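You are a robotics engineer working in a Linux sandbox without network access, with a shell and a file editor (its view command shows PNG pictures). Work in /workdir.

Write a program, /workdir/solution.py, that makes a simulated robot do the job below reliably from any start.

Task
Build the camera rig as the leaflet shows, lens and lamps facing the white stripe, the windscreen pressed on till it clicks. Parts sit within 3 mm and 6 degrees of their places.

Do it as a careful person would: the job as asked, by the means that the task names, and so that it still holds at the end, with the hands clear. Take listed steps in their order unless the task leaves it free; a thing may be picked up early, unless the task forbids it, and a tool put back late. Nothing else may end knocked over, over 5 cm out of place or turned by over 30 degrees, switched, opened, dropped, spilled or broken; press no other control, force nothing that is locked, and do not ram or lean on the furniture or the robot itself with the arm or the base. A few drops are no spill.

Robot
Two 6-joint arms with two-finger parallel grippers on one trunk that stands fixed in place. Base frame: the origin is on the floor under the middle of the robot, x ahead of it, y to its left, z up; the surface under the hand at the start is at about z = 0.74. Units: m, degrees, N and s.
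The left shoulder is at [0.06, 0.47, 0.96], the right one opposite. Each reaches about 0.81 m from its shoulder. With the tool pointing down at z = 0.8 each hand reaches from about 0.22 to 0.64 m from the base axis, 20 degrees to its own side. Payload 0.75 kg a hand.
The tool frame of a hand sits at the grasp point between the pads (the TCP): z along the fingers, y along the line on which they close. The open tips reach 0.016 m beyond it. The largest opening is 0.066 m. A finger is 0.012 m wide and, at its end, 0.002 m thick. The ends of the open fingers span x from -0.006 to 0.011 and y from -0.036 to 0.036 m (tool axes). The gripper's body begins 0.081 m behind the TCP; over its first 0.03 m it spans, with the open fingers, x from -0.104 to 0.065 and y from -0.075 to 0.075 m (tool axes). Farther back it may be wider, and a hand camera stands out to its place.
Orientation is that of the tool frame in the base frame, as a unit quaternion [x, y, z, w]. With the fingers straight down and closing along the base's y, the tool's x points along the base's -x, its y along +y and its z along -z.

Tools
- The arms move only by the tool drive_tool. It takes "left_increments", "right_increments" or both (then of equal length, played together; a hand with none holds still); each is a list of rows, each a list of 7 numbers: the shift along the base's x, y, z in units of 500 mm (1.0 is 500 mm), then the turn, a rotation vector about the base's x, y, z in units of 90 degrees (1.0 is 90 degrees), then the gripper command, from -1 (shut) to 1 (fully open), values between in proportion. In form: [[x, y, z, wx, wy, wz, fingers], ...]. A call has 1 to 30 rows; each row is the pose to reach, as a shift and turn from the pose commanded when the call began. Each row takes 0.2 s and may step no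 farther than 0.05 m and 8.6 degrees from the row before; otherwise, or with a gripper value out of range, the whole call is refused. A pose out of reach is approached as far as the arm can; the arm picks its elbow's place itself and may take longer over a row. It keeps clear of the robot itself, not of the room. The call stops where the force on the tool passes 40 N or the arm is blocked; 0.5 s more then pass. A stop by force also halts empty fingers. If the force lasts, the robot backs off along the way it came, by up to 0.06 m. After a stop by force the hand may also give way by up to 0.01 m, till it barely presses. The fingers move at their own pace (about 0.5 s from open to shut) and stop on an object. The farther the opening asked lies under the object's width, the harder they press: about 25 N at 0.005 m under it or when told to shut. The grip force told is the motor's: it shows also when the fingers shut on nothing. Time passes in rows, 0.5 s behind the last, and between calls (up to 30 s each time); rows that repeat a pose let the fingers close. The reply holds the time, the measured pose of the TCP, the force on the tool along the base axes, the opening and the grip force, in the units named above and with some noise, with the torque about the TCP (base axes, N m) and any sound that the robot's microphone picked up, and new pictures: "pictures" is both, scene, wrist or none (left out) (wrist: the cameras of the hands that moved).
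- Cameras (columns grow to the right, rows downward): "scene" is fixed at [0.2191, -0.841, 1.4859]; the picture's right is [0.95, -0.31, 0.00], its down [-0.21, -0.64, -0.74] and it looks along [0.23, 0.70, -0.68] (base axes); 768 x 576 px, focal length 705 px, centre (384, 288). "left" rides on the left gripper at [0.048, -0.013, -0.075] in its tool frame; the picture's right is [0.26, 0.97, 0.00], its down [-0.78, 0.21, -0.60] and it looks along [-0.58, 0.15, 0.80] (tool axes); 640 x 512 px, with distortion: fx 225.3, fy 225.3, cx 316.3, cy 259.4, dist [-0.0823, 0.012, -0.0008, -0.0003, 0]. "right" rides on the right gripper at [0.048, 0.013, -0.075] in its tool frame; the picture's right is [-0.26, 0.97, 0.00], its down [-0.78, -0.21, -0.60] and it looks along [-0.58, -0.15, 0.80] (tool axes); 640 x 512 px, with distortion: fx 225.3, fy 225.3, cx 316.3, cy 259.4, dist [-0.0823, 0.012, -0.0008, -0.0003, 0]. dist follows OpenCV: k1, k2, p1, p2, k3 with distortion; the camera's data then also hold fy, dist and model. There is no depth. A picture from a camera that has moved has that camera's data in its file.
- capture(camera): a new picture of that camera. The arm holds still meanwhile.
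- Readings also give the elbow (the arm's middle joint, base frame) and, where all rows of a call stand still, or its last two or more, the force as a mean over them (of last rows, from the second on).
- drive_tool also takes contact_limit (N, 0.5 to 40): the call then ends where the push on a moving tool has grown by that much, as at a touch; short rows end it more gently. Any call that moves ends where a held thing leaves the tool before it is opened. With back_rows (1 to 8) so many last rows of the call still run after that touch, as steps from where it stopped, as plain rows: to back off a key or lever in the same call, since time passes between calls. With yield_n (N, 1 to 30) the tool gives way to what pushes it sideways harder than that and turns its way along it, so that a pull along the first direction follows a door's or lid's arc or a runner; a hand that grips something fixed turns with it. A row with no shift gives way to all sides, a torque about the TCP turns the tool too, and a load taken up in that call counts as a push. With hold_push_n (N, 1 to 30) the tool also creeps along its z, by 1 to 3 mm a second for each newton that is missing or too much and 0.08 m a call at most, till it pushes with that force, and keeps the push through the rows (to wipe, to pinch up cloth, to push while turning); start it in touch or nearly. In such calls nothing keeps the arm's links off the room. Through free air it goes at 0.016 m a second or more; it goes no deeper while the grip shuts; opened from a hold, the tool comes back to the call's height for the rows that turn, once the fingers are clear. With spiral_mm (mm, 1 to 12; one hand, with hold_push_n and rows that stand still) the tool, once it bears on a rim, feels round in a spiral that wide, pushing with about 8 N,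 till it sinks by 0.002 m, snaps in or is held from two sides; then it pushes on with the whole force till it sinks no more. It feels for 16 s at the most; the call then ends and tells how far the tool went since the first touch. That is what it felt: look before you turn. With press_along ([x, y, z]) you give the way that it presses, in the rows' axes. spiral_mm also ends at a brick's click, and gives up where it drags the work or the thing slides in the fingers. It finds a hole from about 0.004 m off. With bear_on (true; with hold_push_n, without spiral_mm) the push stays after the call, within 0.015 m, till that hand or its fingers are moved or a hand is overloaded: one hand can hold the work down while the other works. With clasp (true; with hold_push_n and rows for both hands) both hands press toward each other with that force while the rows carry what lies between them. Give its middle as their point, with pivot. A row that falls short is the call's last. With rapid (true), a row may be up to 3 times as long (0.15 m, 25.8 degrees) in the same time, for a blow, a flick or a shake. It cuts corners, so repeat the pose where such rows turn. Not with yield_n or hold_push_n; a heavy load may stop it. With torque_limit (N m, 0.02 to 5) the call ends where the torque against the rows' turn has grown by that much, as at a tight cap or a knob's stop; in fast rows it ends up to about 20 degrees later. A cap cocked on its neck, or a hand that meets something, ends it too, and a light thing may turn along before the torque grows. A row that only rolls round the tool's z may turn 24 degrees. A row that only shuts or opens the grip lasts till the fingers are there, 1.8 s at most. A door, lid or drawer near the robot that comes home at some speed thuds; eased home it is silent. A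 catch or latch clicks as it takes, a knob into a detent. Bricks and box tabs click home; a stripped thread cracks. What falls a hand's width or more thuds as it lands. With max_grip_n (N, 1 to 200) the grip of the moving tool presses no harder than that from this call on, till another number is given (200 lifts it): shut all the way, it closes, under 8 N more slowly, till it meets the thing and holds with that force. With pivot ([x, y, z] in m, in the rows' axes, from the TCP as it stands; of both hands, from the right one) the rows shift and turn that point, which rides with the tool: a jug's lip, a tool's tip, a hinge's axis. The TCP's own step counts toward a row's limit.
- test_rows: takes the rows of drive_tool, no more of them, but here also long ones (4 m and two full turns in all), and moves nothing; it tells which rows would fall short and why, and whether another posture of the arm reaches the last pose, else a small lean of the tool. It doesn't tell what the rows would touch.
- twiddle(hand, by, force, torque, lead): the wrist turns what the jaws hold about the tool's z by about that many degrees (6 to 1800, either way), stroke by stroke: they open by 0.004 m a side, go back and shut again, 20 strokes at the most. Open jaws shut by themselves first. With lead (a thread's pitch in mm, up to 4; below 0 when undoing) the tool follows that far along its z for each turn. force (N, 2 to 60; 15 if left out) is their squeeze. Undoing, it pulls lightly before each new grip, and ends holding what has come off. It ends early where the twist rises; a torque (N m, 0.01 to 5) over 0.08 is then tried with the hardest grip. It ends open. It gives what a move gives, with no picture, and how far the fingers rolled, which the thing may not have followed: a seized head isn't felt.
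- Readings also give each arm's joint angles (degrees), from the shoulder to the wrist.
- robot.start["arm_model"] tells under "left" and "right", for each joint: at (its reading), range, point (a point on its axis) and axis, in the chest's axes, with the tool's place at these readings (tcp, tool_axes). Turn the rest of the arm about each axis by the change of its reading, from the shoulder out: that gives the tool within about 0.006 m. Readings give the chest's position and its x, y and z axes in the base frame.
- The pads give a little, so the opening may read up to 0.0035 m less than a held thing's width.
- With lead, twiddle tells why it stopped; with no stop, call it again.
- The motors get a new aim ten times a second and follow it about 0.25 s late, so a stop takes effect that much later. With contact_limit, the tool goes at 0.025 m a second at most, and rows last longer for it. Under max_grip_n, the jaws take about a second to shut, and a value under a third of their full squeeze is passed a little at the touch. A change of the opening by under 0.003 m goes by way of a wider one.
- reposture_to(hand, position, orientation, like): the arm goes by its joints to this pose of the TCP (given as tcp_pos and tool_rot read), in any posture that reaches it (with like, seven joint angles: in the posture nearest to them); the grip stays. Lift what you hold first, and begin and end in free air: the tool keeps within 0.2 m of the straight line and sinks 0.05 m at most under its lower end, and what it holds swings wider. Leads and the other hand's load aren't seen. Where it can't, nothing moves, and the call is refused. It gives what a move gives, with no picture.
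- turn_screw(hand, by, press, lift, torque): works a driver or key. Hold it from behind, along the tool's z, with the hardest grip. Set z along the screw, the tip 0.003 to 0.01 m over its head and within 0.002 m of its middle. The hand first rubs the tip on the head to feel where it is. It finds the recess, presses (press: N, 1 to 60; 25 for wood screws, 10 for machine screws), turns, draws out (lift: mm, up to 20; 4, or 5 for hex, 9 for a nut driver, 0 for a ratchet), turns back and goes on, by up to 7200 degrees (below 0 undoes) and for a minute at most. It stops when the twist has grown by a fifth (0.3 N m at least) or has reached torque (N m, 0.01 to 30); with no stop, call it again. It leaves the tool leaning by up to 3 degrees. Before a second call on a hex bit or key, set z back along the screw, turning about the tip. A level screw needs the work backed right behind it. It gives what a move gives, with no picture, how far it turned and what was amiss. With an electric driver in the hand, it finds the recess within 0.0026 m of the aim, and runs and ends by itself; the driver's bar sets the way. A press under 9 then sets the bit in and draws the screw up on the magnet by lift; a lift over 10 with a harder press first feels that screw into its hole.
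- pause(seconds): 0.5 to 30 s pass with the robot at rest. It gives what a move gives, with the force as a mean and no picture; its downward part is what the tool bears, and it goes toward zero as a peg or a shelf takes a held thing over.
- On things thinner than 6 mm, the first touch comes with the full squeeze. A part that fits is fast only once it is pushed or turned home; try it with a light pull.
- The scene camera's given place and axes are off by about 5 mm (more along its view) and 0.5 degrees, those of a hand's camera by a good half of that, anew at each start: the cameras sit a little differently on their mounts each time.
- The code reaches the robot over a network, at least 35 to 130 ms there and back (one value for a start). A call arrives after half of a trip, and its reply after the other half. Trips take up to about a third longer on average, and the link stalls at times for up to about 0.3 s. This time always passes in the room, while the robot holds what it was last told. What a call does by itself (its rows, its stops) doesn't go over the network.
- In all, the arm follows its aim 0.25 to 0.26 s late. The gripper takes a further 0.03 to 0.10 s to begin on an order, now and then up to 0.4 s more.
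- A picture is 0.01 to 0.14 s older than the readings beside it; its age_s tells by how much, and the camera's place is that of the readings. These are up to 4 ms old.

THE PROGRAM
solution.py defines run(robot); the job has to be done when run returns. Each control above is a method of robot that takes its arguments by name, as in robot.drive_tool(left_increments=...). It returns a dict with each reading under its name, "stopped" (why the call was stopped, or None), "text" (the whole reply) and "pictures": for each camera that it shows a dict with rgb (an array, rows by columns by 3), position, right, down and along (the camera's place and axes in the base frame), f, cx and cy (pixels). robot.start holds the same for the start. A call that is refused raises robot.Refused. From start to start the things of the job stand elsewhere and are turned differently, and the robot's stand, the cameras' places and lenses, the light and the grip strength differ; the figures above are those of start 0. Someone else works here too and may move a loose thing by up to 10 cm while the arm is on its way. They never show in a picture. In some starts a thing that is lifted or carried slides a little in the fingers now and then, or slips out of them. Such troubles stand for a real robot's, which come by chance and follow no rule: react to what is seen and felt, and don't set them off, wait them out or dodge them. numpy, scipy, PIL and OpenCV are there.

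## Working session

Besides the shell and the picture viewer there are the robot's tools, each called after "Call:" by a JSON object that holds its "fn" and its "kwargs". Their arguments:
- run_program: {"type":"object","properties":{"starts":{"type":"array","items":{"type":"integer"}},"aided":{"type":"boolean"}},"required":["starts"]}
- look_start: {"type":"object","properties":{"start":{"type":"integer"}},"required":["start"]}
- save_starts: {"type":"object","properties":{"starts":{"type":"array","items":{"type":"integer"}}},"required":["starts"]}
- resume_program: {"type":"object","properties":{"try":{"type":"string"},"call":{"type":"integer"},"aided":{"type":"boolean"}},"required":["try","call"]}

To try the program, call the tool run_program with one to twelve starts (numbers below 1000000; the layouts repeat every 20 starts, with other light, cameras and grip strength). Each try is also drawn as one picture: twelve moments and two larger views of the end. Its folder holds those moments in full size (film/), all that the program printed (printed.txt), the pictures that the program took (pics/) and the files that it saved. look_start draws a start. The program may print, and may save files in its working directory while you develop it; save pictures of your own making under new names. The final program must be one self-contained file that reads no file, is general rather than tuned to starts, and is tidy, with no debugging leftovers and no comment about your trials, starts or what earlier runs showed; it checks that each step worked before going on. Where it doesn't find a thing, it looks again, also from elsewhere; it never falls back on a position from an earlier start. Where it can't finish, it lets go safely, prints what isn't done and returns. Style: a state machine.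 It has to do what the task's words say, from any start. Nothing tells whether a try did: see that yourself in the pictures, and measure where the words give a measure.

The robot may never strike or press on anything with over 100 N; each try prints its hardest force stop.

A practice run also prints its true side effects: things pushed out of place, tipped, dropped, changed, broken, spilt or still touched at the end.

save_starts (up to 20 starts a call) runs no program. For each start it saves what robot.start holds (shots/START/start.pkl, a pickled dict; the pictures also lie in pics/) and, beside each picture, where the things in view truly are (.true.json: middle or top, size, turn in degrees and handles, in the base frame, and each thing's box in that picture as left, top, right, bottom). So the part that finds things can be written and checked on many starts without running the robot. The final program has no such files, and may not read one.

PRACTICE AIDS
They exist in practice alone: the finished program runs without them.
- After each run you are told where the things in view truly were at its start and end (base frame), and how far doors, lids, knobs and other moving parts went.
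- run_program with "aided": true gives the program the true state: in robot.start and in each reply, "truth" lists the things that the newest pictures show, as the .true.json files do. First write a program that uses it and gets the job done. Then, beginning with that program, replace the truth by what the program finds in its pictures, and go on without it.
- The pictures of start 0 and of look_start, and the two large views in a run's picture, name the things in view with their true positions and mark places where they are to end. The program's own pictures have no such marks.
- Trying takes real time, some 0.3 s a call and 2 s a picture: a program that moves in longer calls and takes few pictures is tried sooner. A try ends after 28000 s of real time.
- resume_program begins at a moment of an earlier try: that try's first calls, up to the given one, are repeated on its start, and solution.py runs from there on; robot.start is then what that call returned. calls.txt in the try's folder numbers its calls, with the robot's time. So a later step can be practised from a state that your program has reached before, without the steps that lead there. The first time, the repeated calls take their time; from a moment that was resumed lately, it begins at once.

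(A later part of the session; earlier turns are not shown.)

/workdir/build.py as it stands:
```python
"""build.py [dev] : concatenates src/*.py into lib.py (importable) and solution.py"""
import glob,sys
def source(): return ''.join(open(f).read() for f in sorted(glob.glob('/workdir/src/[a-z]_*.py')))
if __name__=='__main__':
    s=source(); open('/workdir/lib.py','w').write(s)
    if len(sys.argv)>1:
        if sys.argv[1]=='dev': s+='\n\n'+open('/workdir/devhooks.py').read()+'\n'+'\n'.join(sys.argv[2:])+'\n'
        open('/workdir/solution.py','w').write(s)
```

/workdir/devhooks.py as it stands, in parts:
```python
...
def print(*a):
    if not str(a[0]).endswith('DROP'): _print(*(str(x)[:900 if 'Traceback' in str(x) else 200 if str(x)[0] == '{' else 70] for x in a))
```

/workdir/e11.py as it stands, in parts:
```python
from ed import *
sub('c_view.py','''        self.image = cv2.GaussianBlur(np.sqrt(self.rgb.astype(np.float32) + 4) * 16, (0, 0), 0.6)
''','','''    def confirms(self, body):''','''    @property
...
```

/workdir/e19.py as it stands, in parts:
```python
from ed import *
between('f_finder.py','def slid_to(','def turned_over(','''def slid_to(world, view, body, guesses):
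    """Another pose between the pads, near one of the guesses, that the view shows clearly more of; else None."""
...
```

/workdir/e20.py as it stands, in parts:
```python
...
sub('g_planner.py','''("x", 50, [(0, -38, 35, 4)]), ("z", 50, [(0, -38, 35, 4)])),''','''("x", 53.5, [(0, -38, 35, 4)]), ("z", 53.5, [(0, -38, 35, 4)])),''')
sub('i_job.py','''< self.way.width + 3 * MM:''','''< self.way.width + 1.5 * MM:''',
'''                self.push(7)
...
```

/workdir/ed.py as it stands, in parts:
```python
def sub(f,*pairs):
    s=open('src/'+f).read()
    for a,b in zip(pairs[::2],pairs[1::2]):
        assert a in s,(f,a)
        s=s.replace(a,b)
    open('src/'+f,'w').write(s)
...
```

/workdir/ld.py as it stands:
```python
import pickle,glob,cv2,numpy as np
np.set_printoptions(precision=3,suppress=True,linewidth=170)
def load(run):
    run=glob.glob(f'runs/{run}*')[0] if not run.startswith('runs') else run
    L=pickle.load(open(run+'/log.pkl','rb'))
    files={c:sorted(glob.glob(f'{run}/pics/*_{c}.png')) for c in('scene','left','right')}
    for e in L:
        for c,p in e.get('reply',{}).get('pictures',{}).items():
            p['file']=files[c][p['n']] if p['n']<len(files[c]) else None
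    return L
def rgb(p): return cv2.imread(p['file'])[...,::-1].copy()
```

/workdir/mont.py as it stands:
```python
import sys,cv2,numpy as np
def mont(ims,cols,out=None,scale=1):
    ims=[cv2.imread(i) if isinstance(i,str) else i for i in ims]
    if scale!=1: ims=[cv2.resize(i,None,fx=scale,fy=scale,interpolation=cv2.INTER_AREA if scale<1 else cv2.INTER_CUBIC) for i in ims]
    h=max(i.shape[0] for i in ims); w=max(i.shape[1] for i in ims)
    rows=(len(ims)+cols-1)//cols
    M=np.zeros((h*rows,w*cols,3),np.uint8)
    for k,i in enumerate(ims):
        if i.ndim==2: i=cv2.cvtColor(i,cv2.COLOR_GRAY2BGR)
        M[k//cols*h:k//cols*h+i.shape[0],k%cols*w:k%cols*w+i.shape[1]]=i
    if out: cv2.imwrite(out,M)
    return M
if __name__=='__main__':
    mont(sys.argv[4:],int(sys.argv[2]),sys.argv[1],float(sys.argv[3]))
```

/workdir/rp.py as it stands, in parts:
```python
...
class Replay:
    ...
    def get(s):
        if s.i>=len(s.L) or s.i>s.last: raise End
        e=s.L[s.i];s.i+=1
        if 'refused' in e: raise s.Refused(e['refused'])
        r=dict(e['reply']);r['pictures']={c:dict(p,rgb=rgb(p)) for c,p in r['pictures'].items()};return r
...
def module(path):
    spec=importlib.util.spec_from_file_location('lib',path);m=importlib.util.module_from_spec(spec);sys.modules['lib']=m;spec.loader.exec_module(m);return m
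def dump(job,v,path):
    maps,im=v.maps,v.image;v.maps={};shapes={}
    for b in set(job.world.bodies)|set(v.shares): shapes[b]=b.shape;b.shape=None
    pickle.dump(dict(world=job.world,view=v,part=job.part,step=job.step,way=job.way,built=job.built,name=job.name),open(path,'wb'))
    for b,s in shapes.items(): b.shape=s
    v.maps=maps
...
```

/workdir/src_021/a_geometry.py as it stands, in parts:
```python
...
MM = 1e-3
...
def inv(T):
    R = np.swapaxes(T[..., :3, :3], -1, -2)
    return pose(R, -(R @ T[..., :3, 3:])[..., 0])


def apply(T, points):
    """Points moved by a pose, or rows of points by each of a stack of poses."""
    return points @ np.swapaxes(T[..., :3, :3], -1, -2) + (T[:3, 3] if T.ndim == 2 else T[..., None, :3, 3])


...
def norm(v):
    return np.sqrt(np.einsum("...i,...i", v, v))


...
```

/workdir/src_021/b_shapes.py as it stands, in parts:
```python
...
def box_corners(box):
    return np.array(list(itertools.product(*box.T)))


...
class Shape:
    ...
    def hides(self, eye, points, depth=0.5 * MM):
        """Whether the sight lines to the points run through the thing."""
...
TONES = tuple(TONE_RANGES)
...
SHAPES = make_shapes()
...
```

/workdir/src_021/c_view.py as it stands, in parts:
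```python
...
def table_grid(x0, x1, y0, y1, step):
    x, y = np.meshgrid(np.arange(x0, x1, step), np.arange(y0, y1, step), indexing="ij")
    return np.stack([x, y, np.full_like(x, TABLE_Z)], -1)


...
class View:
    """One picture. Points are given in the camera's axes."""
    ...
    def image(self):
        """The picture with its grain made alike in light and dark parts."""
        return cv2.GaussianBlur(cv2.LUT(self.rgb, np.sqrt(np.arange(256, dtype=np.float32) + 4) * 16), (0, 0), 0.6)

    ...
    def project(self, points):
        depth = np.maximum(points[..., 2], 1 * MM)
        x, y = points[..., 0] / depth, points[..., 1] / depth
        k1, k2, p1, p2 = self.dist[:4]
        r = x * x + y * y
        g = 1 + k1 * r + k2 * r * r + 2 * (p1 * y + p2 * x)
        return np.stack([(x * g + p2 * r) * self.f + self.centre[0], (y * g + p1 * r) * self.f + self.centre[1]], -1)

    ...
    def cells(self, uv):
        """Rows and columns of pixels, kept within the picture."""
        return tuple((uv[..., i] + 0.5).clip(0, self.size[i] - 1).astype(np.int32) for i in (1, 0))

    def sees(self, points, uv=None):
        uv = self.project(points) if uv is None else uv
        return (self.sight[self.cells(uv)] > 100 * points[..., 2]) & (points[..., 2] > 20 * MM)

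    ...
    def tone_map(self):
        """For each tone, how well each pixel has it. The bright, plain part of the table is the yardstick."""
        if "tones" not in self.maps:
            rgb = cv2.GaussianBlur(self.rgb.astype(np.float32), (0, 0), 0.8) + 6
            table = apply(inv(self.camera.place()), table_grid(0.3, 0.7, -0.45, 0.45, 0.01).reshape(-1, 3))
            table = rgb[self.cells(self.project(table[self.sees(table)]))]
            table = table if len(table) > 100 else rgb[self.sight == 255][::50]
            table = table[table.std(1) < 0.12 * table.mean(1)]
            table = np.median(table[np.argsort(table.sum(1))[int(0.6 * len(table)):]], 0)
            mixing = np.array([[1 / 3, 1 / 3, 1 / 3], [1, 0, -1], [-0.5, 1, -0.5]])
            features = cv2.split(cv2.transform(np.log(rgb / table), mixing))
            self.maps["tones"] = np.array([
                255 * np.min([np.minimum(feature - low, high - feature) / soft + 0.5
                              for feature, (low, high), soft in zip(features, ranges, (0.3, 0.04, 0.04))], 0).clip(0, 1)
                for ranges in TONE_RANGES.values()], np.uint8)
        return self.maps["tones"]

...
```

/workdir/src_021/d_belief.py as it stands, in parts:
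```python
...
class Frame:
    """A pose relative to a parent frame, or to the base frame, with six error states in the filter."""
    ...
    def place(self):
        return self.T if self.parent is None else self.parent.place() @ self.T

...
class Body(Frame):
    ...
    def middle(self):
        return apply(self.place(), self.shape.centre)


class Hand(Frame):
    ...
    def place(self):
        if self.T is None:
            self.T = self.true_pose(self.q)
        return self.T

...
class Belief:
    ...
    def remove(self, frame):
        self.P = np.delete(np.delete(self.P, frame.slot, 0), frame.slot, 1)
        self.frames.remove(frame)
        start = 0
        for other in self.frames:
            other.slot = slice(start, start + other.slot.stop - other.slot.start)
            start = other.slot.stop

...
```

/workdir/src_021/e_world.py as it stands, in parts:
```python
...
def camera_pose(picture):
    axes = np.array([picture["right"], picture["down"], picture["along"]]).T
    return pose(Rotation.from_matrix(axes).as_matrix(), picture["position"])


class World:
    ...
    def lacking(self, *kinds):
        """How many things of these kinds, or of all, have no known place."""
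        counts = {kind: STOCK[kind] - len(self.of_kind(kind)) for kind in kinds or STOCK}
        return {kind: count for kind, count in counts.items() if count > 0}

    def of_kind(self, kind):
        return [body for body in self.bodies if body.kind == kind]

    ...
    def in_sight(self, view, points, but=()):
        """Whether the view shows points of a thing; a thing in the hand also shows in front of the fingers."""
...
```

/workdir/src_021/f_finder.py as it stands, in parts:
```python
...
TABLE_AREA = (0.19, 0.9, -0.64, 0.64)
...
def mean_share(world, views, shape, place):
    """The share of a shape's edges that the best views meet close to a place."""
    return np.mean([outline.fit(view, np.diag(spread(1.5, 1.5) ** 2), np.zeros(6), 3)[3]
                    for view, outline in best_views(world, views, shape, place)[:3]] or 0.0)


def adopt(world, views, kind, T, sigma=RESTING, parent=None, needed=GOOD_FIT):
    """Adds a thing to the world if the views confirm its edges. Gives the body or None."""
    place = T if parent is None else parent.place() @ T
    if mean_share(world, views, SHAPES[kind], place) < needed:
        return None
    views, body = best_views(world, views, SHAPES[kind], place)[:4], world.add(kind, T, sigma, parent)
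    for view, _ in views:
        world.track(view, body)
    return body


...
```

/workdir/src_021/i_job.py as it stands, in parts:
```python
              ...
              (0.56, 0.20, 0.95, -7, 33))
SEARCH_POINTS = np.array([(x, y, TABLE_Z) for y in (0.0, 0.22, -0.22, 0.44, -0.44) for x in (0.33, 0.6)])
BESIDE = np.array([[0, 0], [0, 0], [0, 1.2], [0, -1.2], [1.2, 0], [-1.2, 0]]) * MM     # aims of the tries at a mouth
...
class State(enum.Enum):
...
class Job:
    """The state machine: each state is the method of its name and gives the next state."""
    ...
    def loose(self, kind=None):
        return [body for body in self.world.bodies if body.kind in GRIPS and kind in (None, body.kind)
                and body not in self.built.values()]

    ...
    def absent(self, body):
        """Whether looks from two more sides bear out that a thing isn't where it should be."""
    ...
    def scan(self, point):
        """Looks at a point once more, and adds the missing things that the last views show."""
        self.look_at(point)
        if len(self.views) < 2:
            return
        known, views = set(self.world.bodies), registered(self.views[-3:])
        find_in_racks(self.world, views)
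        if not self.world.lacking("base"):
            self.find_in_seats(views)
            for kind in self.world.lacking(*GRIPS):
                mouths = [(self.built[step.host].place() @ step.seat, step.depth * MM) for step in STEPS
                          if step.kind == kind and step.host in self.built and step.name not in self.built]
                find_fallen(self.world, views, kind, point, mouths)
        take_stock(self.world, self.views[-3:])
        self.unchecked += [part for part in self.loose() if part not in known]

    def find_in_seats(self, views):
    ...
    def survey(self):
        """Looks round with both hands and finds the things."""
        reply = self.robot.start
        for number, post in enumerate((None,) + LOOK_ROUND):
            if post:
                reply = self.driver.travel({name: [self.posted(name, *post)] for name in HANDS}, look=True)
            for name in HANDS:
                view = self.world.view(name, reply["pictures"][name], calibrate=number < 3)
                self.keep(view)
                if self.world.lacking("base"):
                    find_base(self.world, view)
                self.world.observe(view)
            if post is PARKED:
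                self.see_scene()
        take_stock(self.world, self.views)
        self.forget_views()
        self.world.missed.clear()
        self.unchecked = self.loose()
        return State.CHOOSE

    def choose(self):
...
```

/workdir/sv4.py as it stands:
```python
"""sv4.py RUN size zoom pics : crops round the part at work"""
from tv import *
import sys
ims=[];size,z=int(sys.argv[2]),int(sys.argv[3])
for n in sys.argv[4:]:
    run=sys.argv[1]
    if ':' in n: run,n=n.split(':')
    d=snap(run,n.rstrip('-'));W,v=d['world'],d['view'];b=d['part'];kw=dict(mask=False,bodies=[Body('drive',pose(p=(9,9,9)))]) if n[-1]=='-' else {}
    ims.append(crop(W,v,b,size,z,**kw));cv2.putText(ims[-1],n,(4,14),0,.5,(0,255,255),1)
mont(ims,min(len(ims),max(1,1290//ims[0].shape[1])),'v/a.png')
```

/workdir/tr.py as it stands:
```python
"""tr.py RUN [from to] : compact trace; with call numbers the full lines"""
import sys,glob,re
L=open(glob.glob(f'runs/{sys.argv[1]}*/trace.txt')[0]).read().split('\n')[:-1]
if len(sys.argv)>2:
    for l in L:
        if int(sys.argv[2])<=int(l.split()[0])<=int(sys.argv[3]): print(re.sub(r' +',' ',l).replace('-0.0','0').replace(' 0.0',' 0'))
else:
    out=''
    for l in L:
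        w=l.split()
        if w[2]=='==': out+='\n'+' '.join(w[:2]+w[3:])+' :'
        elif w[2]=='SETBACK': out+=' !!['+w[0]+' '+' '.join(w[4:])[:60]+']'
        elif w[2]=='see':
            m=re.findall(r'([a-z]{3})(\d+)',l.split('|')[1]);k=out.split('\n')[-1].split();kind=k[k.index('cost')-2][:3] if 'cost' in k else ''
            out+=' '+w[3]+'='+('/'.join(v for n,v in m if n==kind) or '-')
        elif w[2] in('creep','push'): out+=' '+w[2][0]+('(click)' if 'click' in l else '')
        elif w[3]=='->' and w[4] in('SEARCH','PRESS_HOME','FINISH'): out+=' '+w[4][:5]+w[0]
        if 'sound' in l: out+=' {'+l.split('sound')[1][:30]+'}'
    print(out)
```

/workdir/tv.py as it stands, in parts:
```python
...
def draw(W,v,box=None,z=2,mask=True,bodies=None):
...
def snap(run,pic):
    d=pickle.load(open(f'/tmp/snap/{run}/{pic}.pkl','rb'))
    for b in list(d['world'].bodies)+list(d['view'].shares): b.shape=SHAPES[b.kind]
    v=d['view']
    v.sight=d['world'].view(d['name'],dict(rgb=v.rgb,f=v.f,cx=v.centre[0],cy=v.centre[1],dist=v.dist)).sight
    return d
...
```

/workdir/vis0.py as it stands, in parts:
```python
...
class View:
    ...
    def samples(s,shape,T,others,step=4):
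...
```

```bash
cd /workdir && export OMP_NUM_THREADS=1 OPENBLAS_NUM_THREADS=1; while pgrep -f "rp.py" >/dev/null; do sleep 3; done; cat > x5.py <<'E'
from tv import *
import sys
run,kind=sys.argv[1:3]
for n in sys.argv[3:]:
    d=snap(run,n);W,v=d['world'],d['view']
    print(n,[((b.middle()*1e3).round().astype(int).tolist(),b.place()[2,:3].round(2).tolist(),round(v.shares.get(b,-1),2)) for b in W.of_kind(kind)],W.lacking())
E
python x5.py 021_start203 lamp r6 r40 r72 l26 l27 r78 r79 r83 l31 r86 l34 l35 r90 l36; python x5.py 021_start204 remote r6 r14 r15 r16 r17 r22 r23 r24 r26 l6 r27;  python x5.py 021_start207 camera r6 l19 l20 r18 l21 l22; python tr.py 021_start205 303 306 | cut -c1-150
```

```text
r6 [([538, -312, 777], [-0.0, 0.0, 1.0], -1)] {'lamp': 1}
r40 [([538, -312, 777], [-0.0, 0.0, 1.0], -1)] {'lamp': 1}
r72 [([540, -314, 777], [-0.0, 0.0, 1.0], np.float64(0.47))] {'lamp': 1}
l26 [([479, 77, 854], [0.0, 0.0, 1.0], np.float64(0.78))] {'lamp': 1}
l27 [([479, 76, 853], [-0.0, -0.0, 1.0], np.float64(0.83))] {'lamp': 1}
r78 [([479, 76, 853], [-0.0, -0.0, 1.0], np.float64(0.8))] {'lamp': 1}
r79 [([479, 76, 853], [-0.0, -0.0, 1.0], -1)] {'lamp': 1}
r83 [([479, 76, 853], [-0.0, -0.0, 1.0], -1)] {'lamp': 1}
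l31 [([479, 76, 853], [-0.0, -0.0, 1.0], np.float64(0.92))] {'lamp': 1}
r86 [([479, 76, 853], [-0.0, -0.0, 1.0], np.float64(0.76))] {'lamp': 1}
l34 [([479, 76, 853], [-0.0, -0.0, 1.0], np.float64(0.81))] {'lamp': 1}
l35 [([479, 76, 853], [-0.0, -0.0, 1.0], np.float64(0.86))] {'lamp': 1}
r90 [([479, 76, 853], [-0.0, -0.0, 1.0], np.float64(0.81))] {'lamp': 1}
l36 [([479, 76, 853], [-0.0, -0.0, 1.0], -1), ([283, 419, 777], [0.0, 0.0, 1.0], np.float64(0.78))] {}
r6 [] {'remote': 1}
r14 [] {'remote': 1}
r15 [] {'remote': 1}
r16 [] {'remote': 1}
r17 [] {'remote': 1}
r22 [] {'remote': 1}
r23 [([385, -124, 795], [0.47, -0.31, 0.83], np.float64(0.3))] {}
r24 [] {'remote': 1}
r26 [] {'remote': 1}
l6 [] {'remote': 1}
r6 [([339, 157, 773], [0.0, 0.0, 1.0], -1)] {}
l19 [([339, 157, 773], [0.0, 0.0, 1.0], np.float64(0.93))] {}
l20 [([339, 157, 773], [0.0, 0.0, 1.0], np.float64(0.13))] {}
r18 [] {'camera': 1}
l21 [([283, 176, 775], [0.0, -0.02, -1.0], np.float64(0.85))] {}
303 680 creep 2 tool -0.2 0.1 -0.2 0 0.1 0 | F -1.9 -3.0 -0.3 w 29.3
303 680 approach -> GRASP
304 681 grip 2 tool -0.4 0.1 -0.1 -0.1 0.1 -0.1 | F -1.2 -0.9 1.9 w 13.8
305 683 travel 6 inhand 0.3 0 0.1 0 -0.1 0 | F -0.9 0.2 -3.4 w 13.8
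305 683 see r60 inhand 0.2 0 0.3 0 0.2 0 | bat0
305 683 SETBACK grasp can't see how the part sits in the hand
306 686 push 1 inhand 0.2 0 0.3 0 0.2 0 | F 0.8 1.8 -1.1 w 13.8Traceback (most recent call last):
  File "/workdir/x5.py", line 5, in <module>
    d=snap(run,n);W,v=d['world'],d['view']
  File "/workdir/tv.py", line 42, in snap
    d=pickle.load(open(f'/tmp/snap/{run}/{pic}.pkl','rb'))
                  ~~~~^^^^^^^^^^^^^^^^^^^^^^^^^^^^^^^^^^^
FileNotFoundError: [Errno 2] No such file or directory: '/tmp/snap/021_start204/r27.pkl'
Traceback (most recent call last):
  File "/workdir/x5.py", line 5, in <module>
    d=snap(run,n);W,v=d['world'],d['view']
  File "/workdir/tv.py", line 42, in snap
    d=pickle.load(open(f'/tmp/snap/{run}/{pic}.pkl','rb'))
                  ~~~~^^^^^^^^^^^^^^^^^^^^^^^^^^^^^^^^^^^
FileNotFoundError: [Errno 2] No such file or directory: '/tmp/snap/021_start207/l22.pkl'
```

```bash
cd /workdir && export OMP_NUM_THREADS=1 OPENBLAS_NUM_THREADS=1; cat > rp2.py <<'E'
"""rp2.py RUN last : replay, dumping each scan's views before find_fallen, and each adoption"""
from rp import *
run=glob.glob(f'runs/{sys.argv[1]}*')[0];m=module(run+'/prog.py');out='/tmp/snap/'+sys.argv[1];os.makedirs(out,exist_ok=True)
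R=Replay(run,*map(int,sys.argv[2:]));os.chdir(out)
for e in R.L:
    for p in e.get('reply',{}).get('pictures',{}).values(): p['file']='/workdir/'+p['file'] if p['file'] else None
def save(world,views,path,**kw):
    maps=[v.maps for v in views];shapes={}
    for v in views: v.maps={}
    for b in set(world.bodies).union(*[v.shares for v in views]): shapes[b]=b.shape;b.shape=None
    pickle.dump(dict(world=world,views=views,**kw),open(path,'wb'))
    for b,s in shapes.items(): b.shape=s
    for v,mm in zip(views,maps): v.maps=mm
adopt=m.adopt
def ad(world,views,kind,T,*a,**k):
    b=adopt(world,views,kind,T,*a,**k)
    if b and R.i>8:
        print(R.i-1,'ADOPT',sys._getframe(1).f_code.co_name,kind,(b.middle()*1e3).round(),b.place()[2,:3].round(2),[round(float(v.shares.get(b,-1)),2) for v in views],flush=True)
        save(world,views,f'adopt{R.i-1}.pkl',body=b)
    return b
m.adopt=ad
ts=m.take_stock
def take(world,views):
    if R.i<=8: save(world,views,'survey.pkl')
    return ts(world,views)
m.take_stock=take
fr=m.find_in_racks
def racks(world,views):
    if sys._getframe(1).f_code.co_name=='scan': save(world,views,f'scan{R.i-1}.pkl',point=sys._getframe(1).f_locals['point'])
    return fr(world,views)
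m.find_in_racks=racks
try: m.run(R)
except End: pass
E
(python rp2.py 021_start203 267 > /tmp/rp1.log 2>&1 &) ; python rp2.py 021_start204 42; python rp2.py 021_start207 84; python sv4.py 021_start205 200 3 r60 r60- r61; while pgrep -f "rp2.py" >/dev/null; do sleep 3; done; cat /tmp/rp1.log
```

```text
29 ADOPT find_fallen remote [ 779. -224.  756.] [0.97 0.24 0.07] [-1.0, 0.88, -1.0]
remote: no way to take the part
35 ADOPT find_fallen remote [ 385. -124.  795.] [ 0.47 -0.31  0.83] [-1.0, 0.75, -1.0]
41 ADOPT find remote [ 510. -350.  768.] [-0. -0.  1.] [-1.0, -1.0, 0.71]
clock 180 calls 43 real 58 cpu 58 mem 310 {'remote': 3}
80 ADOPT find_fallen camera [284. 176. 776.] [ 0.   -0.03 -1.  ] [0.84, 0.59]
camera: the part lies the other way round
clock 258 calls 85 real 65 cpu 64 mem 297 {'riser': 2, 'camera': 2}
left lamp: the part lies the other way round
232 ADOPT find lamp [ 189. -323.  752.] [ 0.    0.99 -0.17] [-1.0, 0.71]
right lamp: no way to take the part
250 ADOPT find lamp [204. -86. 756.] [-0.    1.   -0.04] [0.79, 0.4, -1.0]
right lamp: no way to take the part
263 ADOPT find lamp [202.  84. 756.] [-0.03  1.   -0.07] [0.25, 0.68, 0.54]
right lamp: no way to take the part
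266 ADOPT find lamp [283. 419. 777.] [0. 0. 1.] [-1.0, 0.73]
clock 696 calls 268 real 200 cpu 198 mem 286 {'left lamp': 2, 'right lamp': 6}
```

View /workdir/v/a.png

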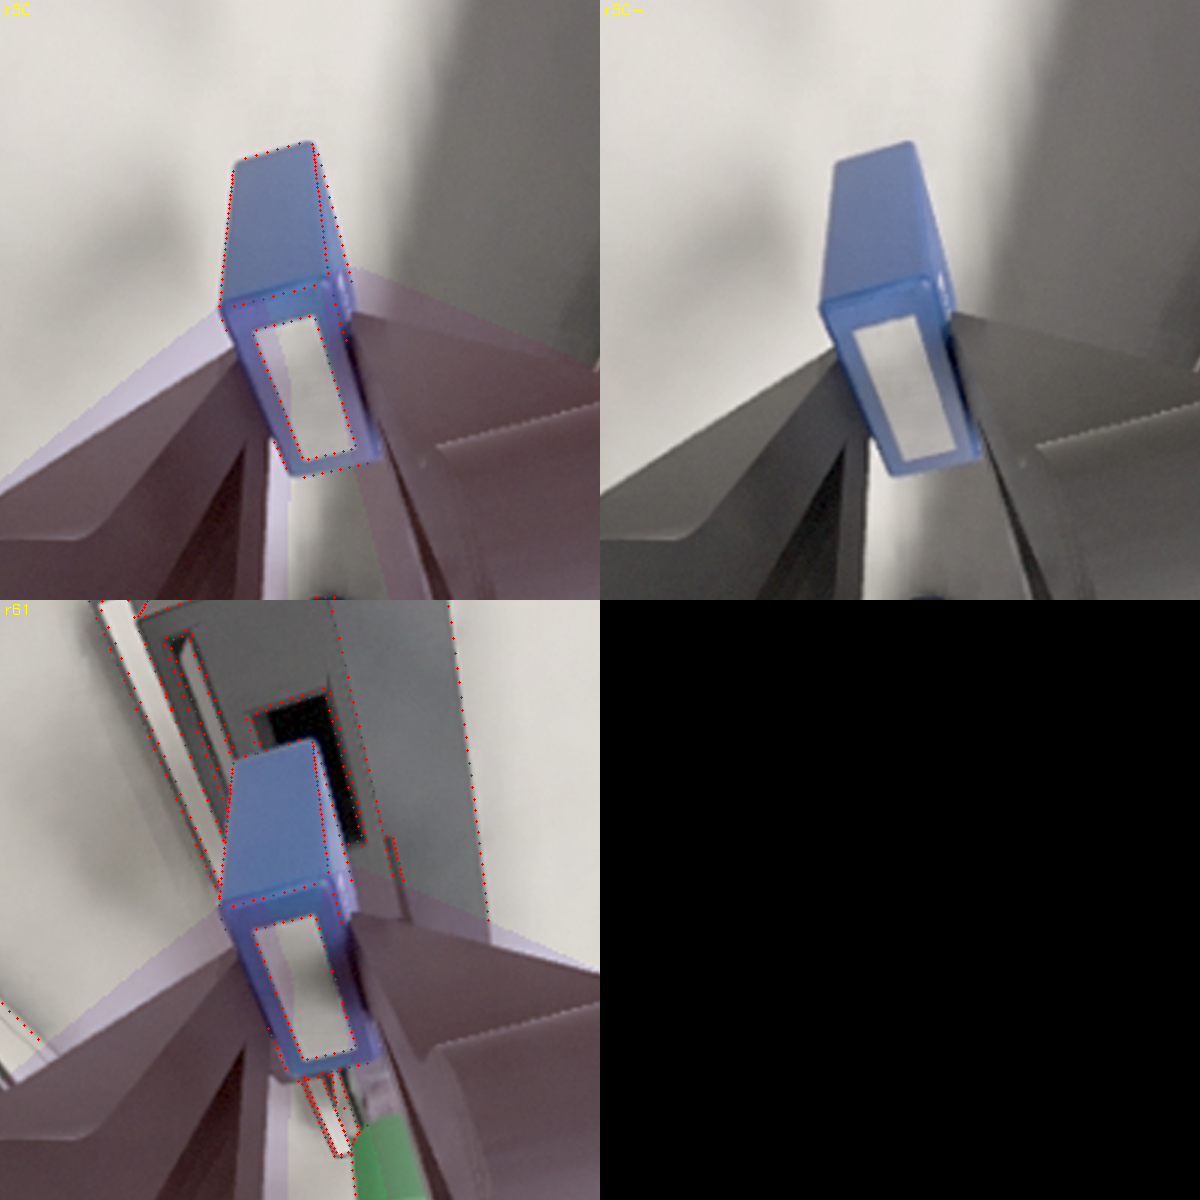

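```bash
cd /workdir && export OMP_NUM_THREADS=1 OPENBLAS_NUM_THREADS=1; cat > x6.py <<'E'
from tv import *
d=snap('021_start205','r60');W,v,b=d['world'],d['view'],d['part']
rgb=cv2.GaussianBlur(v.rgb.astype(np.float32),(0,0),.8)+6
t=apply(inv(v.camera.place()),table_grid(0.3,0.7,-0.45,0.45,0.01).reshape(-1,3));uv=v.project(t[v.sees(t)]);t=rgb[v.cells(uv)];print(len(t))
t=t[t.std(1)<.12*t.mean(1)];print(len(t),np.percentile(t.sum(1)/3,[10,50,60,80,90,99]),np.median(t[np.argsort(t.sum(1))[int(.6*len(t)):]],0))
T=inv(v.camera.place())@b.place();print(np.median(rgb[v.cells(v.project(apply(T,b.shape.spots)))],0))
im=draw(W,v,z=1)
for u in uv.astype(int): cv2.circle(im,tuple(u),0,(0,0,255),-1)
cv2.imwrite('v/a.png',im)
E
python x6.py
```

```text
643
618 [ 27.976  42.285  45.624  61.193 148.196 174.27 ] [61.306 60.557 62.06 ]
[ 63.004  72.827 108.774]
```

View /workdir/v/a.png

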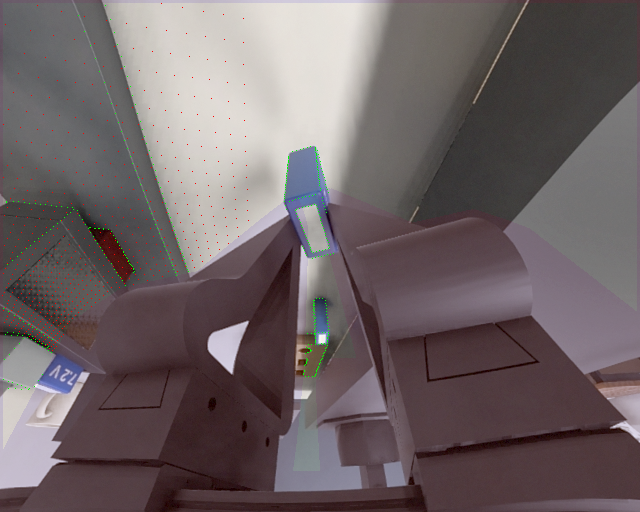

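```bash
cd /workdir && export OMP_NUM_THREADS=1 OPENBLAS_NUM_THREADS=1; cat > x1.py <<'E'
"""raw tint of vivid parts that were tracked"""
from tv import *
import sys
out=[]
TI={'red':(1,-.5,-.5),'blue':(-1,0,1),'green':(-.5,1,-.5),'amber':(1,0,-1),'orange':(1,0,-1)}
VIV=[TONES.index(t) for t in TI]
for run in sys.argv[2:]:
    for f in sorted(glob.glob(f'/tmp/snap/{run}/[lr]*[0-9].pkl')):
        n=os.path.basename(f)[:-4]
        try: d=snap(run,n)
        except Exception as e: print(run,n,e);break
        W,v=d['world'],d['view']
        for b,s in v.shares.items():
            if b not in W.bodies: continue
            k=np.isin(b.shape.tones,VIV)
            if not k.any(): continue
            P=b.place();T=inv(v.camera.place())@P;sp=b.shape.spots[k];tn=b.shape.tones[k]
            vis=~b.shape.hides(inv(T)[:3,3],sp,1.2*MM)
            if vis.any(): vis[vis]=W.in_sight(v,apply(P,sp[vis]),[b])
            if not vis.any(): continue
            r,c=v.cells(v.project(apply(T,sp[vis])))
            t=2*np.log(v.image[r,c])@TI[TONES[tn[0]]]
            out.append((run,n,b.kind,s,vis.sum(),np.percentile(t,80),np.median(t),b is d['part'],norm(T[:3,3])))
pickle.dump(out,open(sys.argv[1],'wb'))
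E
(timeout 560 python x1.py /tmp/x1a.pkl 020_start161 019_start142 019_start143 019_start144 019_start145 019_start146 019_start148 021_start203 > /tmp/x1a.log 2>&1 &); sleep 5; timeout 560 python x1.py /tmp/x1b.pkl 019_start149 019_start150 019_start151 019_start153 019_start155 019_start157 021_start205 018_start121 018_start122; while pgrep -f "x1.py" >/dev/null; do sleep 3; done; cat /tmp/x1a.log;  python - <<'E'
import pickle,numpy as np,collections
o=pickle.load(open('/tmp/x1a.pkl','rb'))+pickle.load(open('/tmp/x1b.pkl','rb'))
for k in ('riser','drive','battery','windscreen','filter','remote'):
    r=[x for x in o if x[2]==k and x[3]>=.45 and x[4]>=4]
    print(k,len(r),np.histogram([x[5] for x in r],[-9,0,.1,.2,.3,.4,.5,.7,1,9])[0])
for x in o:
    if x[3]>=.45 and x[4]>=3 and x[5]<.36: print(x[0][4:],x[1],x[2],'%.2f'%x[3],x[4],'%.2f %.2f'%x[5:7],'PART' if x[7] else '','%.2f'%x[8])
E
```

```text
riser 277 [  0   0   0   0   1   0   1   3 272]
drive 661 [  0   0   0   0   0   1   2   3 655]
battery 1630 [  7   4  10  11  25  46 262 952 313]
windscreen 689 [  0   1   1   1   4   0  42 640   0]
filter 854 [  2   1   1   2   2   3  32 112 699]
remote 661 [  0   9  36  57  51  45  73  53 337]
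start161 l100 filter 0.46 67 0.20 0.19  0.20
start161 l101 remote 0.83 8 0.34 0.22  0.22
start161 l108 battery 0.74 14 0.34 0.23  0.15
start161 l109 remote 0.74 4 0.29 0.25  0.15
start161 l113 remote 0.70 8 0.19 0.18  0.27
start161 l115 remote 0.70 4 0.32 0.30  0.41
start161 l115 battery 0.80 10 -0.04 -0.17  0.57
start161 l157 remote 0.85 8 0.25 0.18  0.38
start161 l158 remote 0.69 8 0.25 0.19  0.42
start161 l34 remote 0.78 6 0.33 0.27  0.38
start161 l35 remote 0.71 6 0.26 0.21  0.34
start161 l73 remote 0.87 8 0.24 0.20  0.33
start161 l74 battery 0.98 6 -1.47 -1.50  0.20
start161 l74 remote 0.89 8 0.26 0.24  0.32
start161 l75 battery 0.90 9 -1.57 -1.60  0.20
start161 l76 battery 0.75 9 -1.50 -1.54  0.23
start161 l76 remote 0.91 8 0.28 0.23  0.35
start161 l77 remote 0.86 8 0.23 0.18  0.35
start161 l78 battery 0.63 7 -1.34 -1.38  0.22
start161 l78 remote 0.87 8 0.24 0.17  0.34
start161 l79 battery 0.61 6 -1.08 -1.27  0.22
start161 l79 remote 0.88 8 0.22 0.20  0.33
start161 l80 filter 0.56 36 0.33 0.24 PART 0.26
start161 l81 filter 0.57 21 0.29 0.19 PART 0.25
start161 l82 remote 0.91 8 0.21 0.17  0.44
start161 l82 filter 0.78 43 0.32 0.25 PART 0.34
start161 l83 filter 0.76 5 -0.11 -0.18 PART 0.21
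start161 l86 filter 0.45 38 0.18 0.01 PART 0.14
start161 l87 filter 0.49 35 -0.19 -0.93 PART 0.17
start161 l92 remote 0.76 8 0.33 0.22  0.22
start161 r68 filter 0.61 4 0.09 0.07 PART 0.34
start161 r81 remote 0.93 8 0.21 0.16  0.34
start142 l12 battery 0.97 4 0.34 0.34  0.18
start142 l34 remote 0.78 4 0.25 0.25  0.63
start142 l35 remote 0.69 4 0.25 0.25  0.60
start142 l36 remote 0.78 4 0.29 0.29  0.60
start142 r11 remote 0.76 8 0.11 0.10  0.35
start142 r12 remote 0.72 5 0.11 0.11  0.34
start142 r14 remote 0.86 8 0.16 0.11  0.36
start142 r50 remote 0.87 4 0.23 0.23  0.50
start142 r51 remote 0.80 4 0.26 0.24  0.47
start142 r52 battery 0.78 9 0.18 0.15  0.94
start142 r75 remote 0.88 6 0.16 0.15  0.28
start143 l30 remote 0.96 4 0.08 0.07  0.38
start143 r13 battery 0.68 9 0.36 0.23  0.19
start143 r23 remote 0.78 6 0.29 0.28  0.20
start143 r24 remote 0.79 6 0.33 0.25  0.19
start143 r25 remote 0.78 6 0.32 0.26  0.18
start143 r26 remote 0.85 8 0.26 0.16  0.22
start143 r37 remote 0.82 6 0.24 0.23  0.25
start143 r38 remote 0.84 8 0.21 0.13  0.24
start143 r39 remote 0.85 8 0.24 0.14  0.23
start143 r40 remote 0.86 8 0.20 0.13  0.25
start143 r51 remote 0.83 5 0.13 0.09  0.29
start143 r52 remote 0.83 4 0.10 0.09  0.28
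start143 r53 remote 0.85 4 0.09 0.09  0.27
start143 r54 remote 0.82 8 0.27 0.18  0.30
start143 r66 remote 0.85 5 0.18 0.15  0.26
start143 r74 remote 0.80 6 0.14 0.13  0.30
start143 r75 remote 0.80 6 0.17 0.15  0.29
start143 r76 remote 0.89 6 0.15 0.13  0.31
start143 r83 battery 0.82 7 0.30 0.19  0.20
start144 l14 battery 0.86 20 0.18 0.08  0.21
start144 r22 battery 0.88 12 0.19 0.15  0.28
start144 r37 remote 0.97 6 0.33 0.25  0.25
start144 r38 remote 0.85 6 0.33 0.24  0.23
start144 r39 remote 0.84 6 0.28 0.26  0.23
start144 r40 remote 0.79 8 0.26 0.14  0.25
start144 r72 remote 0.89 8 0.30 0.16  0.30
start144 r73 remote 0.89 8 0.35 0.19  0.28
start144 r74 remote 0.90 8 0.26 0.15  0.28
start144 r75 remote 0.88 8 0.29 0.17  0.30
start145 l55 remote 0.92 8 0.15 0.14  0.31
start145 l56 remote 0.91 8 0.14 0.14  0.29
start145 l57 remote 0.90 8 0.15 0.14  0.29
start145 l58 remote 0.54 6 0.30 0.10  0.31
start145 r10 battery 0.93 28 0.29 0.18  0.18
start145 r27 battery 0.97 6 0.09 0.05  0.11
start145 r28 battery 0.88 16 0.21 0.07  0.16
start145 r38 remote 0.92 4 0.11 0.10  0.31
start145 r39 remote 0.91 5 0.10 0.09  0.30
start145 r42 remote 0.54 8 0.11 0.10  0.33
start145 r44 remote 0.63 4 0.13 0.13  0.31
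start145 r44 windscreen 0.51 21 0.30 0.03  0.38
start145 r9 battery 0.90 28 0.32 0.22  0.15
start146 r15 battery 0.83 5 0.22 0.17  0.41
start146 r27 remote 0.71 4 0.29 0.28  0.27
start146 r7 remote 0.82 4 0.34 0.30 PART 0.13
start148 l30 battery 0.67 14 0.08 0.01  0.12
start148 l53 remote 0.82 6 0.28 0.26  0.29
start148 l54 remote 0.86 8 0.19 0.14  0.28
start148 l55 remote 0.85 8 0.24 0.16  0.28
start148 l56 remote 0.86 8 0.24 0.17  0.31
start148 l81 remote 0.88 8 0.14 0.10  0.38
start148 r24 remote 0.79 4 0.32 0.30  0.19
start148 r30 remote 0.72 6 0.15 0.13  0.42
start148 r31 remote 0.54 6 0.18 0.14  0.38
start148 r43 battery 0.77 6 -0.32 -0.40  0.19
start203 l24 remote 0.97 3 0.01 0.01  0.35
start203 l25 remote 0.95 3 0.02 0.01  0.35
start203 l26 remote 0.83 8 0.08 0.05  0.38
start203 r24 remote 0.74 6 0.27 0.26  0.18
start203 r25 remote 0.70 6 0.33 0.33  0.18
start203 r26 remote 0.62 4 0.33 0.31  0.17
start203 r27 remote 0.66 4 0.29 0.28  0.17
start203 r29 remote 0.87 4 0.27 0.27  0.18
start203 r30 remote 0.79 6 0.24 0.20  0.23
start203 r42 remote 0.94 6 0.25 0.19  0.23
start203 r45 remote 0.94 6 0.26 0.21  0.23
start203 r46 remote 0.81 6 0.18 0.17  0.25
start203 r60 remote 0.90 6 0.28 0.27  0.29
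start203 r89 remote 0.84 4 0.29 0.26  0.30
start150 l11 remote 0.61 4 0.26 0.26  0.65
start150 l12 remote 0.67 4 0.34 0.30  0.62
start150 l54 remote 0.79 4 0.33 0.32  0.28
start150 l78 remote 0.94 3 0.07 0.07  0.39
start150 l82 remote 0.81 8 0.20 0.14  0.36
start150 l83 remote 0.84 8 0.20 0.14  0.35
start150 l84 remote 0.84 8 0.24 0.17  0.35
start150 l85 remote 0.79 8 0.24 0.15  0.36
start150 l92 battery 0.82 8 0.31 -0.49  0.20
start150 r16 battery 0.66 9 0.16 0.10  0.16
start150 r17 battery 0.77 14 0.19 0.12  0.18
start151 r18 battery 0.96 8 0.24 0.09  0.16
start151 r19 battery 0.93 8 0.20 0.05  0.15
start151 r20 battery 0.91 8 0.14 0.05  0.14
start151 r24 battery 0.63 11 0.25 0.05  0.21
start151 r25 remote 0.93 4 0.29 0.28  0.19
start151 r26 remote 0.79 6 0.25 0.23  0.18
start151 r27 remote 0.76 6 0.33 0.28  0.17
start151 r30 battery 0.87 28 0.34 0.28  0.25
start151 r30 remote 0.73 6 0.25 0.24  0.22
start151 r49 remote 0.61 4 0.33 0.31  0.43
start151 r82 battery 0.68 18 0.28 0.10  0.22
start151 r85 remote 0.80 3 0.17 0.07  0.26
start151 r88 remote 0.79 4 0.16 0.15  0.28
start151 r92 remote 0.87 6 0.14 0.14  0.30
start151 r94 remote 0.83 6 0.19 0.15  0.28
start151 r95 remote 0.85 6 0.16 0.16  0.31
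start153 l54 windscreen 0.69 8 0.03 0.01  0.39
start153 l68 remote 0.86 8 0.31 0.21  0.24
start153 l71 remote 0.84 6 0.28 0.25  0.26
start153 r32 battery 1.00 5 0.24 0.13  0.26
start153 r35 battery 0.96 7 0.35 0.31  0.26
start153 r37 battery 0.97 5 0.26 0.24  0.24
start153 r38 battery 0.87 21 0.32 0.24  0.27
start155 l20 battery 0.84 9 0.15 0.10  0.29
start155 l34 remote 0.82 6 0.33 0.29  0.25
start155 l35 remote 0.79 4 0.32 0.30  0.24
start155 l36 remote 0.81 4 0.33 0.32  0.23
start155 l37 remote 0.79 4 0.31 0.30  0.26
start155 l48 remote 0.78 6 0.31 0.27  0.29
start155 l50 remote 0.80 4 0.33 0.32  0.27
start155 l51 remote 0.80 4 0.30 0.28  0.30
start155 l69 remote 0.80 8 0.26 0.15  0.36
start155 l70 remote 0.83 8 0.29 0.17  0.35
start155 l71 remote 0.82 8 0.29 0.16  0.34
start155 l72 remote 0.81 8 0.30 0.16  0.36
start155 r16 battery 0.83 18 0.31 0.19  0.41
start155 r41 remote 0.74 6 0.21 0.20  0.45
start155 r42 remote 0.74 6 0.22 0.20  0.43
start155 r43 remote 0.77 6 0.20 0.15  0.43
start155 r54 remote 0.83 4 0.08 0.08  0.27
start155 r7 battery 0.69 3 0.11 0.09  0.13
start157 l26 remote 0.83 8 0.08 0.07  0.38
start157 r15 battery 0.83 12 0.06 0.00  0.42
start157 r47 battery 0.54 7 0.28 0.12  0.26
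start157 r51 battery 0.91 8 0.18 0.12  0.38
start157 r52 remote 0.74 4 0.34 0.33  0.35
start157 r6 battery 0.91 16 0.26 0.02  0.17
start157 r7 battery 0.92 14 0.06 -0.00  0.13
start157 r8 battery 0.88 15 0.30 0.14  0.16
start205 l43 windscreen 0.79 4 0.30 0.23  0.55
start205 l45 windscreen 0.62 13 0.31 0.24  0.88
start205 l69 remote 0.91 6 0.14 0.12  0.23
start205 l70 remote 0.92 6 0.20 0.17  0.22
start205 l71 remote 0.91 6 0.24 0.19  0.22
start205 l72 remote 0.68 8 0.13 0.07  0.25
start205 r10 battery 0.82 4 0.20 0.16  0.31
start122 l10 remote 0.67 4 0.29 0.27  0.65
start122 l11 remote 0.75 4 0.32 0.30  0.63
start122 l16 remote 0.63 4 0.16 0.15  0.57
start122 l17 remote 0.59 8 0.09 0.08  0.62
start122 l17 windscreen 0.78 15 0.12 0.09  0.76
start122 l19 remote 0.48 8 0.11 0.09  0.60
start122 l6 remote 0.58 4 0.23 0.22  0.55
start122 l8 remote 0.51 8 0.09 0.09  0.68
start122 r10 remote 0.63 4 0.13 0.13  0.35
start122 r11 remote 0.70 4 0.13 0.13  0.34
start122 r12 remote 0.70 4 0.17 0.16  0.36
start122 r9 remote 0.64 8 0.14 0.14  0.36
```

```bash
cd /workdir && export OMP_NUM_THREADS=1 OPENBLAS_NUM_THREADS=1; cat > x7.py <<'E'
from tv import *
out=[]
for f in sorted(glob.glob('runs/0[012]*/pics/000_*.png')+glob.glob('shots/*/pics/000_*.png')):
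    j=f[:-4]+'.json'
    if not os.path.exists(j): continue
    p=json.load(open(j));p['rgb']=cv2.imread(f)[...,::-1]
    v=View(p,Frame(camera_pose(p)))
    rgb=cv2.GaussianBlur(v.rgb.astype(np.float32),(0,0),.8)+6
    t=apply(inv(v.camera.place()),table_grid(0.3,0.7,-0.45,0.45,0.01).reshape(-1,3));t=rgb[v.cells(v.project(t[v.sees(t)]))]
    m=np.median(t[np.argsort(t.sum(1))[int(.75*len(t)):]],0)
    out.append((m.std()/m.mean(),m.mean(),f))
out.sort();print(len(out),np.percentile([o[0] for o in out],[0,10,50,90,99,100]).round(3),np.percentile([o[1] for o in out],[0,10,50,90,99,100]).round());print(out[-5:])
E
python x7.py
```

```text
342 [0.002 0.019 0.04  0.065 0.082 0.102] [122. 143. 159. 176. 195. 202.]
[(np.float32(0.081340745), np.float32(161.22495), 'runs/015_start58/pics/000_right.png'), (np.float32(0.08308897), np.float32(166.31172), 'runs/020_start163/pics/000_right.png'), (np.float32(0.0886141), np.float32(139.7432), 'shots/8/pics/000_left.png'), (np.float32(0.0931096), np.float32(156.51881), 'runs/019_start157/pics/000_right.png'), (np.float32(0.102271624), np.float32(147.65263), 'runs/017_start104/pics/000_scene.png')]
```

```bash
cd /workdir && cat > e21.py <<'E'
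from ed import *
sub('c_view.py','''            table = rgb[self.cells(self.project(table[self.sees(table)]))]
            table = table if len(table) > 100 else rgb[self.sight == 255][::50]
            table = table[table.std(1) < 0.12 * table.mean(1)]
''','''            samples = rgb[self.cells(self.project(table[self.sees(table)]))], rgb[self.sight == 255][::50]
            dim = 0.5 * np.percentile(samples[1].mean(1), 95)
            table, anywhere = (some[(some.mean(1) > dim) & (some.std(1) < 0.15 * some.mean(1))] for some in samples)
            table = table if len(table) > 100 else anywhere
''')
sub('f_finder.py','''    """Adds a thing to the world if the views confirm its edges. Gives the body or None."""
    place = T if parent is None else parent.place() @ T
    if mean_share(world, views, SHAPES[kind], place) < needed:
''','''    """Adds a thing to the world if it is over the table and the views confirm its edges. Gives the body or None."""
    place = T if parent is None else parent.place() @ T
    nearest = apply(place, box_corners(np.array(SHAPES[kind].bounds)))[:, 0].min()
    if nearest < TABLE_AREA[0] - 15 * MM or mean_share(world, views, SHAPES[kind], place) < needed:
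''')
sub('i_job.py','''for y in (0.0, 0.22, -0.22, 0.44, -0.44)''','''for y in (0.44, 0.22, 0.0, -0.22, -0.44)''',
'''        """Looks at a point once more, and adds the missing things that the last views show."""''',
'''        """Looks at a point once more, and adds the missing things that the last views show and a new one bears out."""''',
'''        self.unchecked += [part for part in self.loose() if part not in known]
''','''        for part in self.loose():
            if part not in known and part in self.world.bodies and self.absent(part):
                self.world.remove(part)
        self.unchecked += [part for part in self.loose() if part not in known]
''','''        self.unchecked = self.loose()
        return State.CHOOSE
''','''        self.unchecked, self.step = self.loose(), self.next_step
        return State.SEARCH
''')
E
python e21.py; grep -n "SEARCH_POINTS" src/*.py; sed -n 1,40p build.py
```

```text
src/i_job.py:9:SEARCH_POINTS = np.array([(x, y, TABLE_Z) for y in (0.44, 0.22, 0.0, -0.22, -0.44) for x in (0.33, 0.6)])
src/i_job.py:389:        points = SEARCH_POINTS
"""build.py [dev] : concatenates src/*.py into lib.py (importable) and solution.py"""
import glob,sys
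def source(): return ''.join(open(f).read() for f in sorted(glob.glob('/workdir/src/[a-z]_*.py')))
if __name__=='__main__':
    s=source(); open('/workdir/lib.py','w').write(s)
    if len(sys.argv)>1:
        if sys.argv[1]=='dev': s+='\n\n'+open('/workdir/devhooks.py').read()+'\n'+'\n'.join(sys.argv[2:])+'\n'
        open('/workdir/solution.py','w').write(s)
```

```bash
cd /workdir && export OMP_NUM_THREADS=1 OPENBLAS_NUM_THREADS=1; sed -i 's/if part not in known and part in self.world.bodies and self.absent(part):/if part not in known and self.absent(part):/' src/i_job.py; python build.py; cat > t20.py <<'E'
"""t20.py LIBFILE RUNS : replays the survey; prints what is lacking and stores the found poses"""
import sys,time,pickle
from rp import *
m=module(sys.argv[1]);res={}
for run in sys.argv[3:]:
    R=Replay(run);job=m.Job(R);t=time.process_time();job.survey()
    res[run]=[(b.kind,b.place()) for b in job.world.bodies]
    print(run[5:],job.world.lacking(),'%.0f s'%(time.process_time()-t),flush=True)
pickle.dump(res,open(sys.argv[2],'wb'))
E
cp lib.py /tmp/lib_new.py; (python t20.py /tmp/lib_new.py /tmp/s1.pkl runs/020_* > /tmp/s1.log 2>&1 &); python t20.py /tmp/lib_new.py /tmp/s2.pkl runs/021_*; while pgrep -f "t20.py" >/dev/null; do sleep 3; done; cat /tmp/s1.log; for r in runs/02[01]_*; do echo -n "$r "; grep -c "search -> CHOOSE" $r/trace.txt; done | tr '\n' ' '
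```

```text
021_start200 {} 21 s
021_start201 {} 16 s
021_start202 {'riser': 1} 23 s
021_start203 {'lamp': 1} 25 s
021_start204 {'remote': 1} 25 s
021_start205 {} 22 s
021_start206 {} 23 s
021_start207 {} 24 s
021_start208 {} 25 s
021_start209 {} 23 s
021_start210 {} 27 s
021_start211 {'holder': 1} 28 s
020_start145 {} 15 s
020_start146 {} 15 s
020_start149 {} 15 s
020_start160 {} 17 s
020_start161 {} 24 s
020_start163 {'lamp': 1} 26 s
020_start167 {} 23 s
020_start172 {} 29 s
020_start174 {} 24 s
020_start176 {} 23 s
020_start178 {} 24 s
020_start179 {'remote': 1} 31 s
runs/020_start145 1 runs/020_start146 2 runs/020_start149 0 runs/020_start160 0 runs/020_start161 17 runs/020_start163 2 runs/020_start167 0 runs/020_start172 0 runs/020_start174 0 runs/020_start176 0 runs/020_start178 1 runs/020_start179 3 runs/021_start200 0 runs/021_start201 0 runs/021_start202 3 runs/021_start203 4 runs/021_start204 3 runs/021_start205 0 runs/021_start206 0 runs/021_start207 1 runs/021_start208 0 runs/021_start209 0 runs/021_start210 0 runs/021_start211 1 
```

```bash
cd /workdir && for f in runs/01[5-9]*/trace.txt runs/02*/trace.txt; do grep -H -B4 -E "SETBACK.*(left the tool|slipped out)" $f | cut -c6-150 | sed 's#/trace.txt##' | grep -E "SETBACK|travel|==" | tail -8; done | cut -c1-150 | head -70
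```

```text
015_start44-207 398   travel 6 inhand 1.8 -0.0 -0.4 -0.0 -0.1 0.0 | F 1.9 1.3 -3.8 w 35.6
015_start44:208 401 SETBACK carry stopped in row 10 (right hand): the held thing left the tool; the commanded pose is now the measured 
016_start45:254 528 SETBACK grasp stopped in row 7 (left hand): the held thing left the tool; the commanded pose is now the measured on
016_start45:263 552 SETBACK grasp stopped in row 7 (left hand): the held thing left the tool; the commanded pose is now the measured on
017_start104-203 580   travel 7 inhand 0.7 -0.0 -1.4 0.0 -0.0 0.0 | F 0.8 0.1 -3.8 w 35.3
017_start104:204 584 SETBACK carry stopped in row 8 (left hand): the held thing left the tool; the commanded pose is now the measured o
018_start128-141 317   travel 6 inhand -1.4 0.0 -1.4 -0.0 -0.1 0.0 | F 0.4 -0.3 -2.6 w 25.5
018_start128:141 317 SETBACK grasp the part has slipped out
018_start128-187 433   travel 6 inhand 1.3 -0.0 -1.0 0.0 0.2 0.0 | F 7.9 4.8 -5.1 w 55.4
018_start128:188 436 SETBACK carry stopped in row 7 (right hand): the held thing left the tool; the commanded pose is now the measured 
018_start137-155 453   travel 6 inhand 0.1 0.0 0.6 0.0 -0.0 0.0 | F 3.1 0.3 -4.7 w 35.1
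018_start137:156 457 SETBACK carry stopped in row 8 (right hand): the held thing left the tool; the commanded pose is now the measured 
019_start145:213 471 SETBACK press_home stopped in row 3 (right hand): the held thing left the tool; the commanded pose is now the meas
019_start145:233 518 SETBACK press_home stopped in row 4 (left hand): the held thing left the tool; the commanded pose is now the measu
019_start145-368 920   travel 6 inhand 0.2 -0.0 -0.1 0.0 0.1 0.0 | F -0.5 -0.8 -2.7 w 14.1
019_start145:369 924 SETBACK carry stopped in row 15 (left hand): the held thing left the tool; the commanded pose is now the measured 
020_start146:191 433 SETBACK grasp stopped in row 7 (left hand): the held thing left the tool; the commanded pose is now the measured o
020_start146-305 683   travel 6 inhand 0.1 -0.0 -0.7 0.0 -0.2 0.0 | F 0.0 -0.3 -3.7 w 28.8
020_start146:306 687 SETBACK carry stopped in row 9 (right hand): the held thing left the tool; the commanded pose is now the measured 
020_start161-457 1245   travel 6 inhand 1.2 -0.0 -0.9 -0.0 0.2 0.0 | F 1.5 -0.6 -3.1 w 0.1
020_start161:457 1245 SETBACK grasp the part has slipped out
020_start179:63 163 SETBACK grasp stopped in row 7 (right hand): the held thing left the tool; the commanded pose is now the measured o
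020_start179:117 281 SETBACK grasp stopped in row 7 (right hand): the held thing left the tool; the commanded pose is now the measured 
021_start202-204 502   travel 6 inhand 0.2 -0.0 -0.6 0.0 0.0 0.0 | F 1.5 0.7 -2.9 w 0.0
021_start202:204 502 SETBACK grasp the part has slipped out
```

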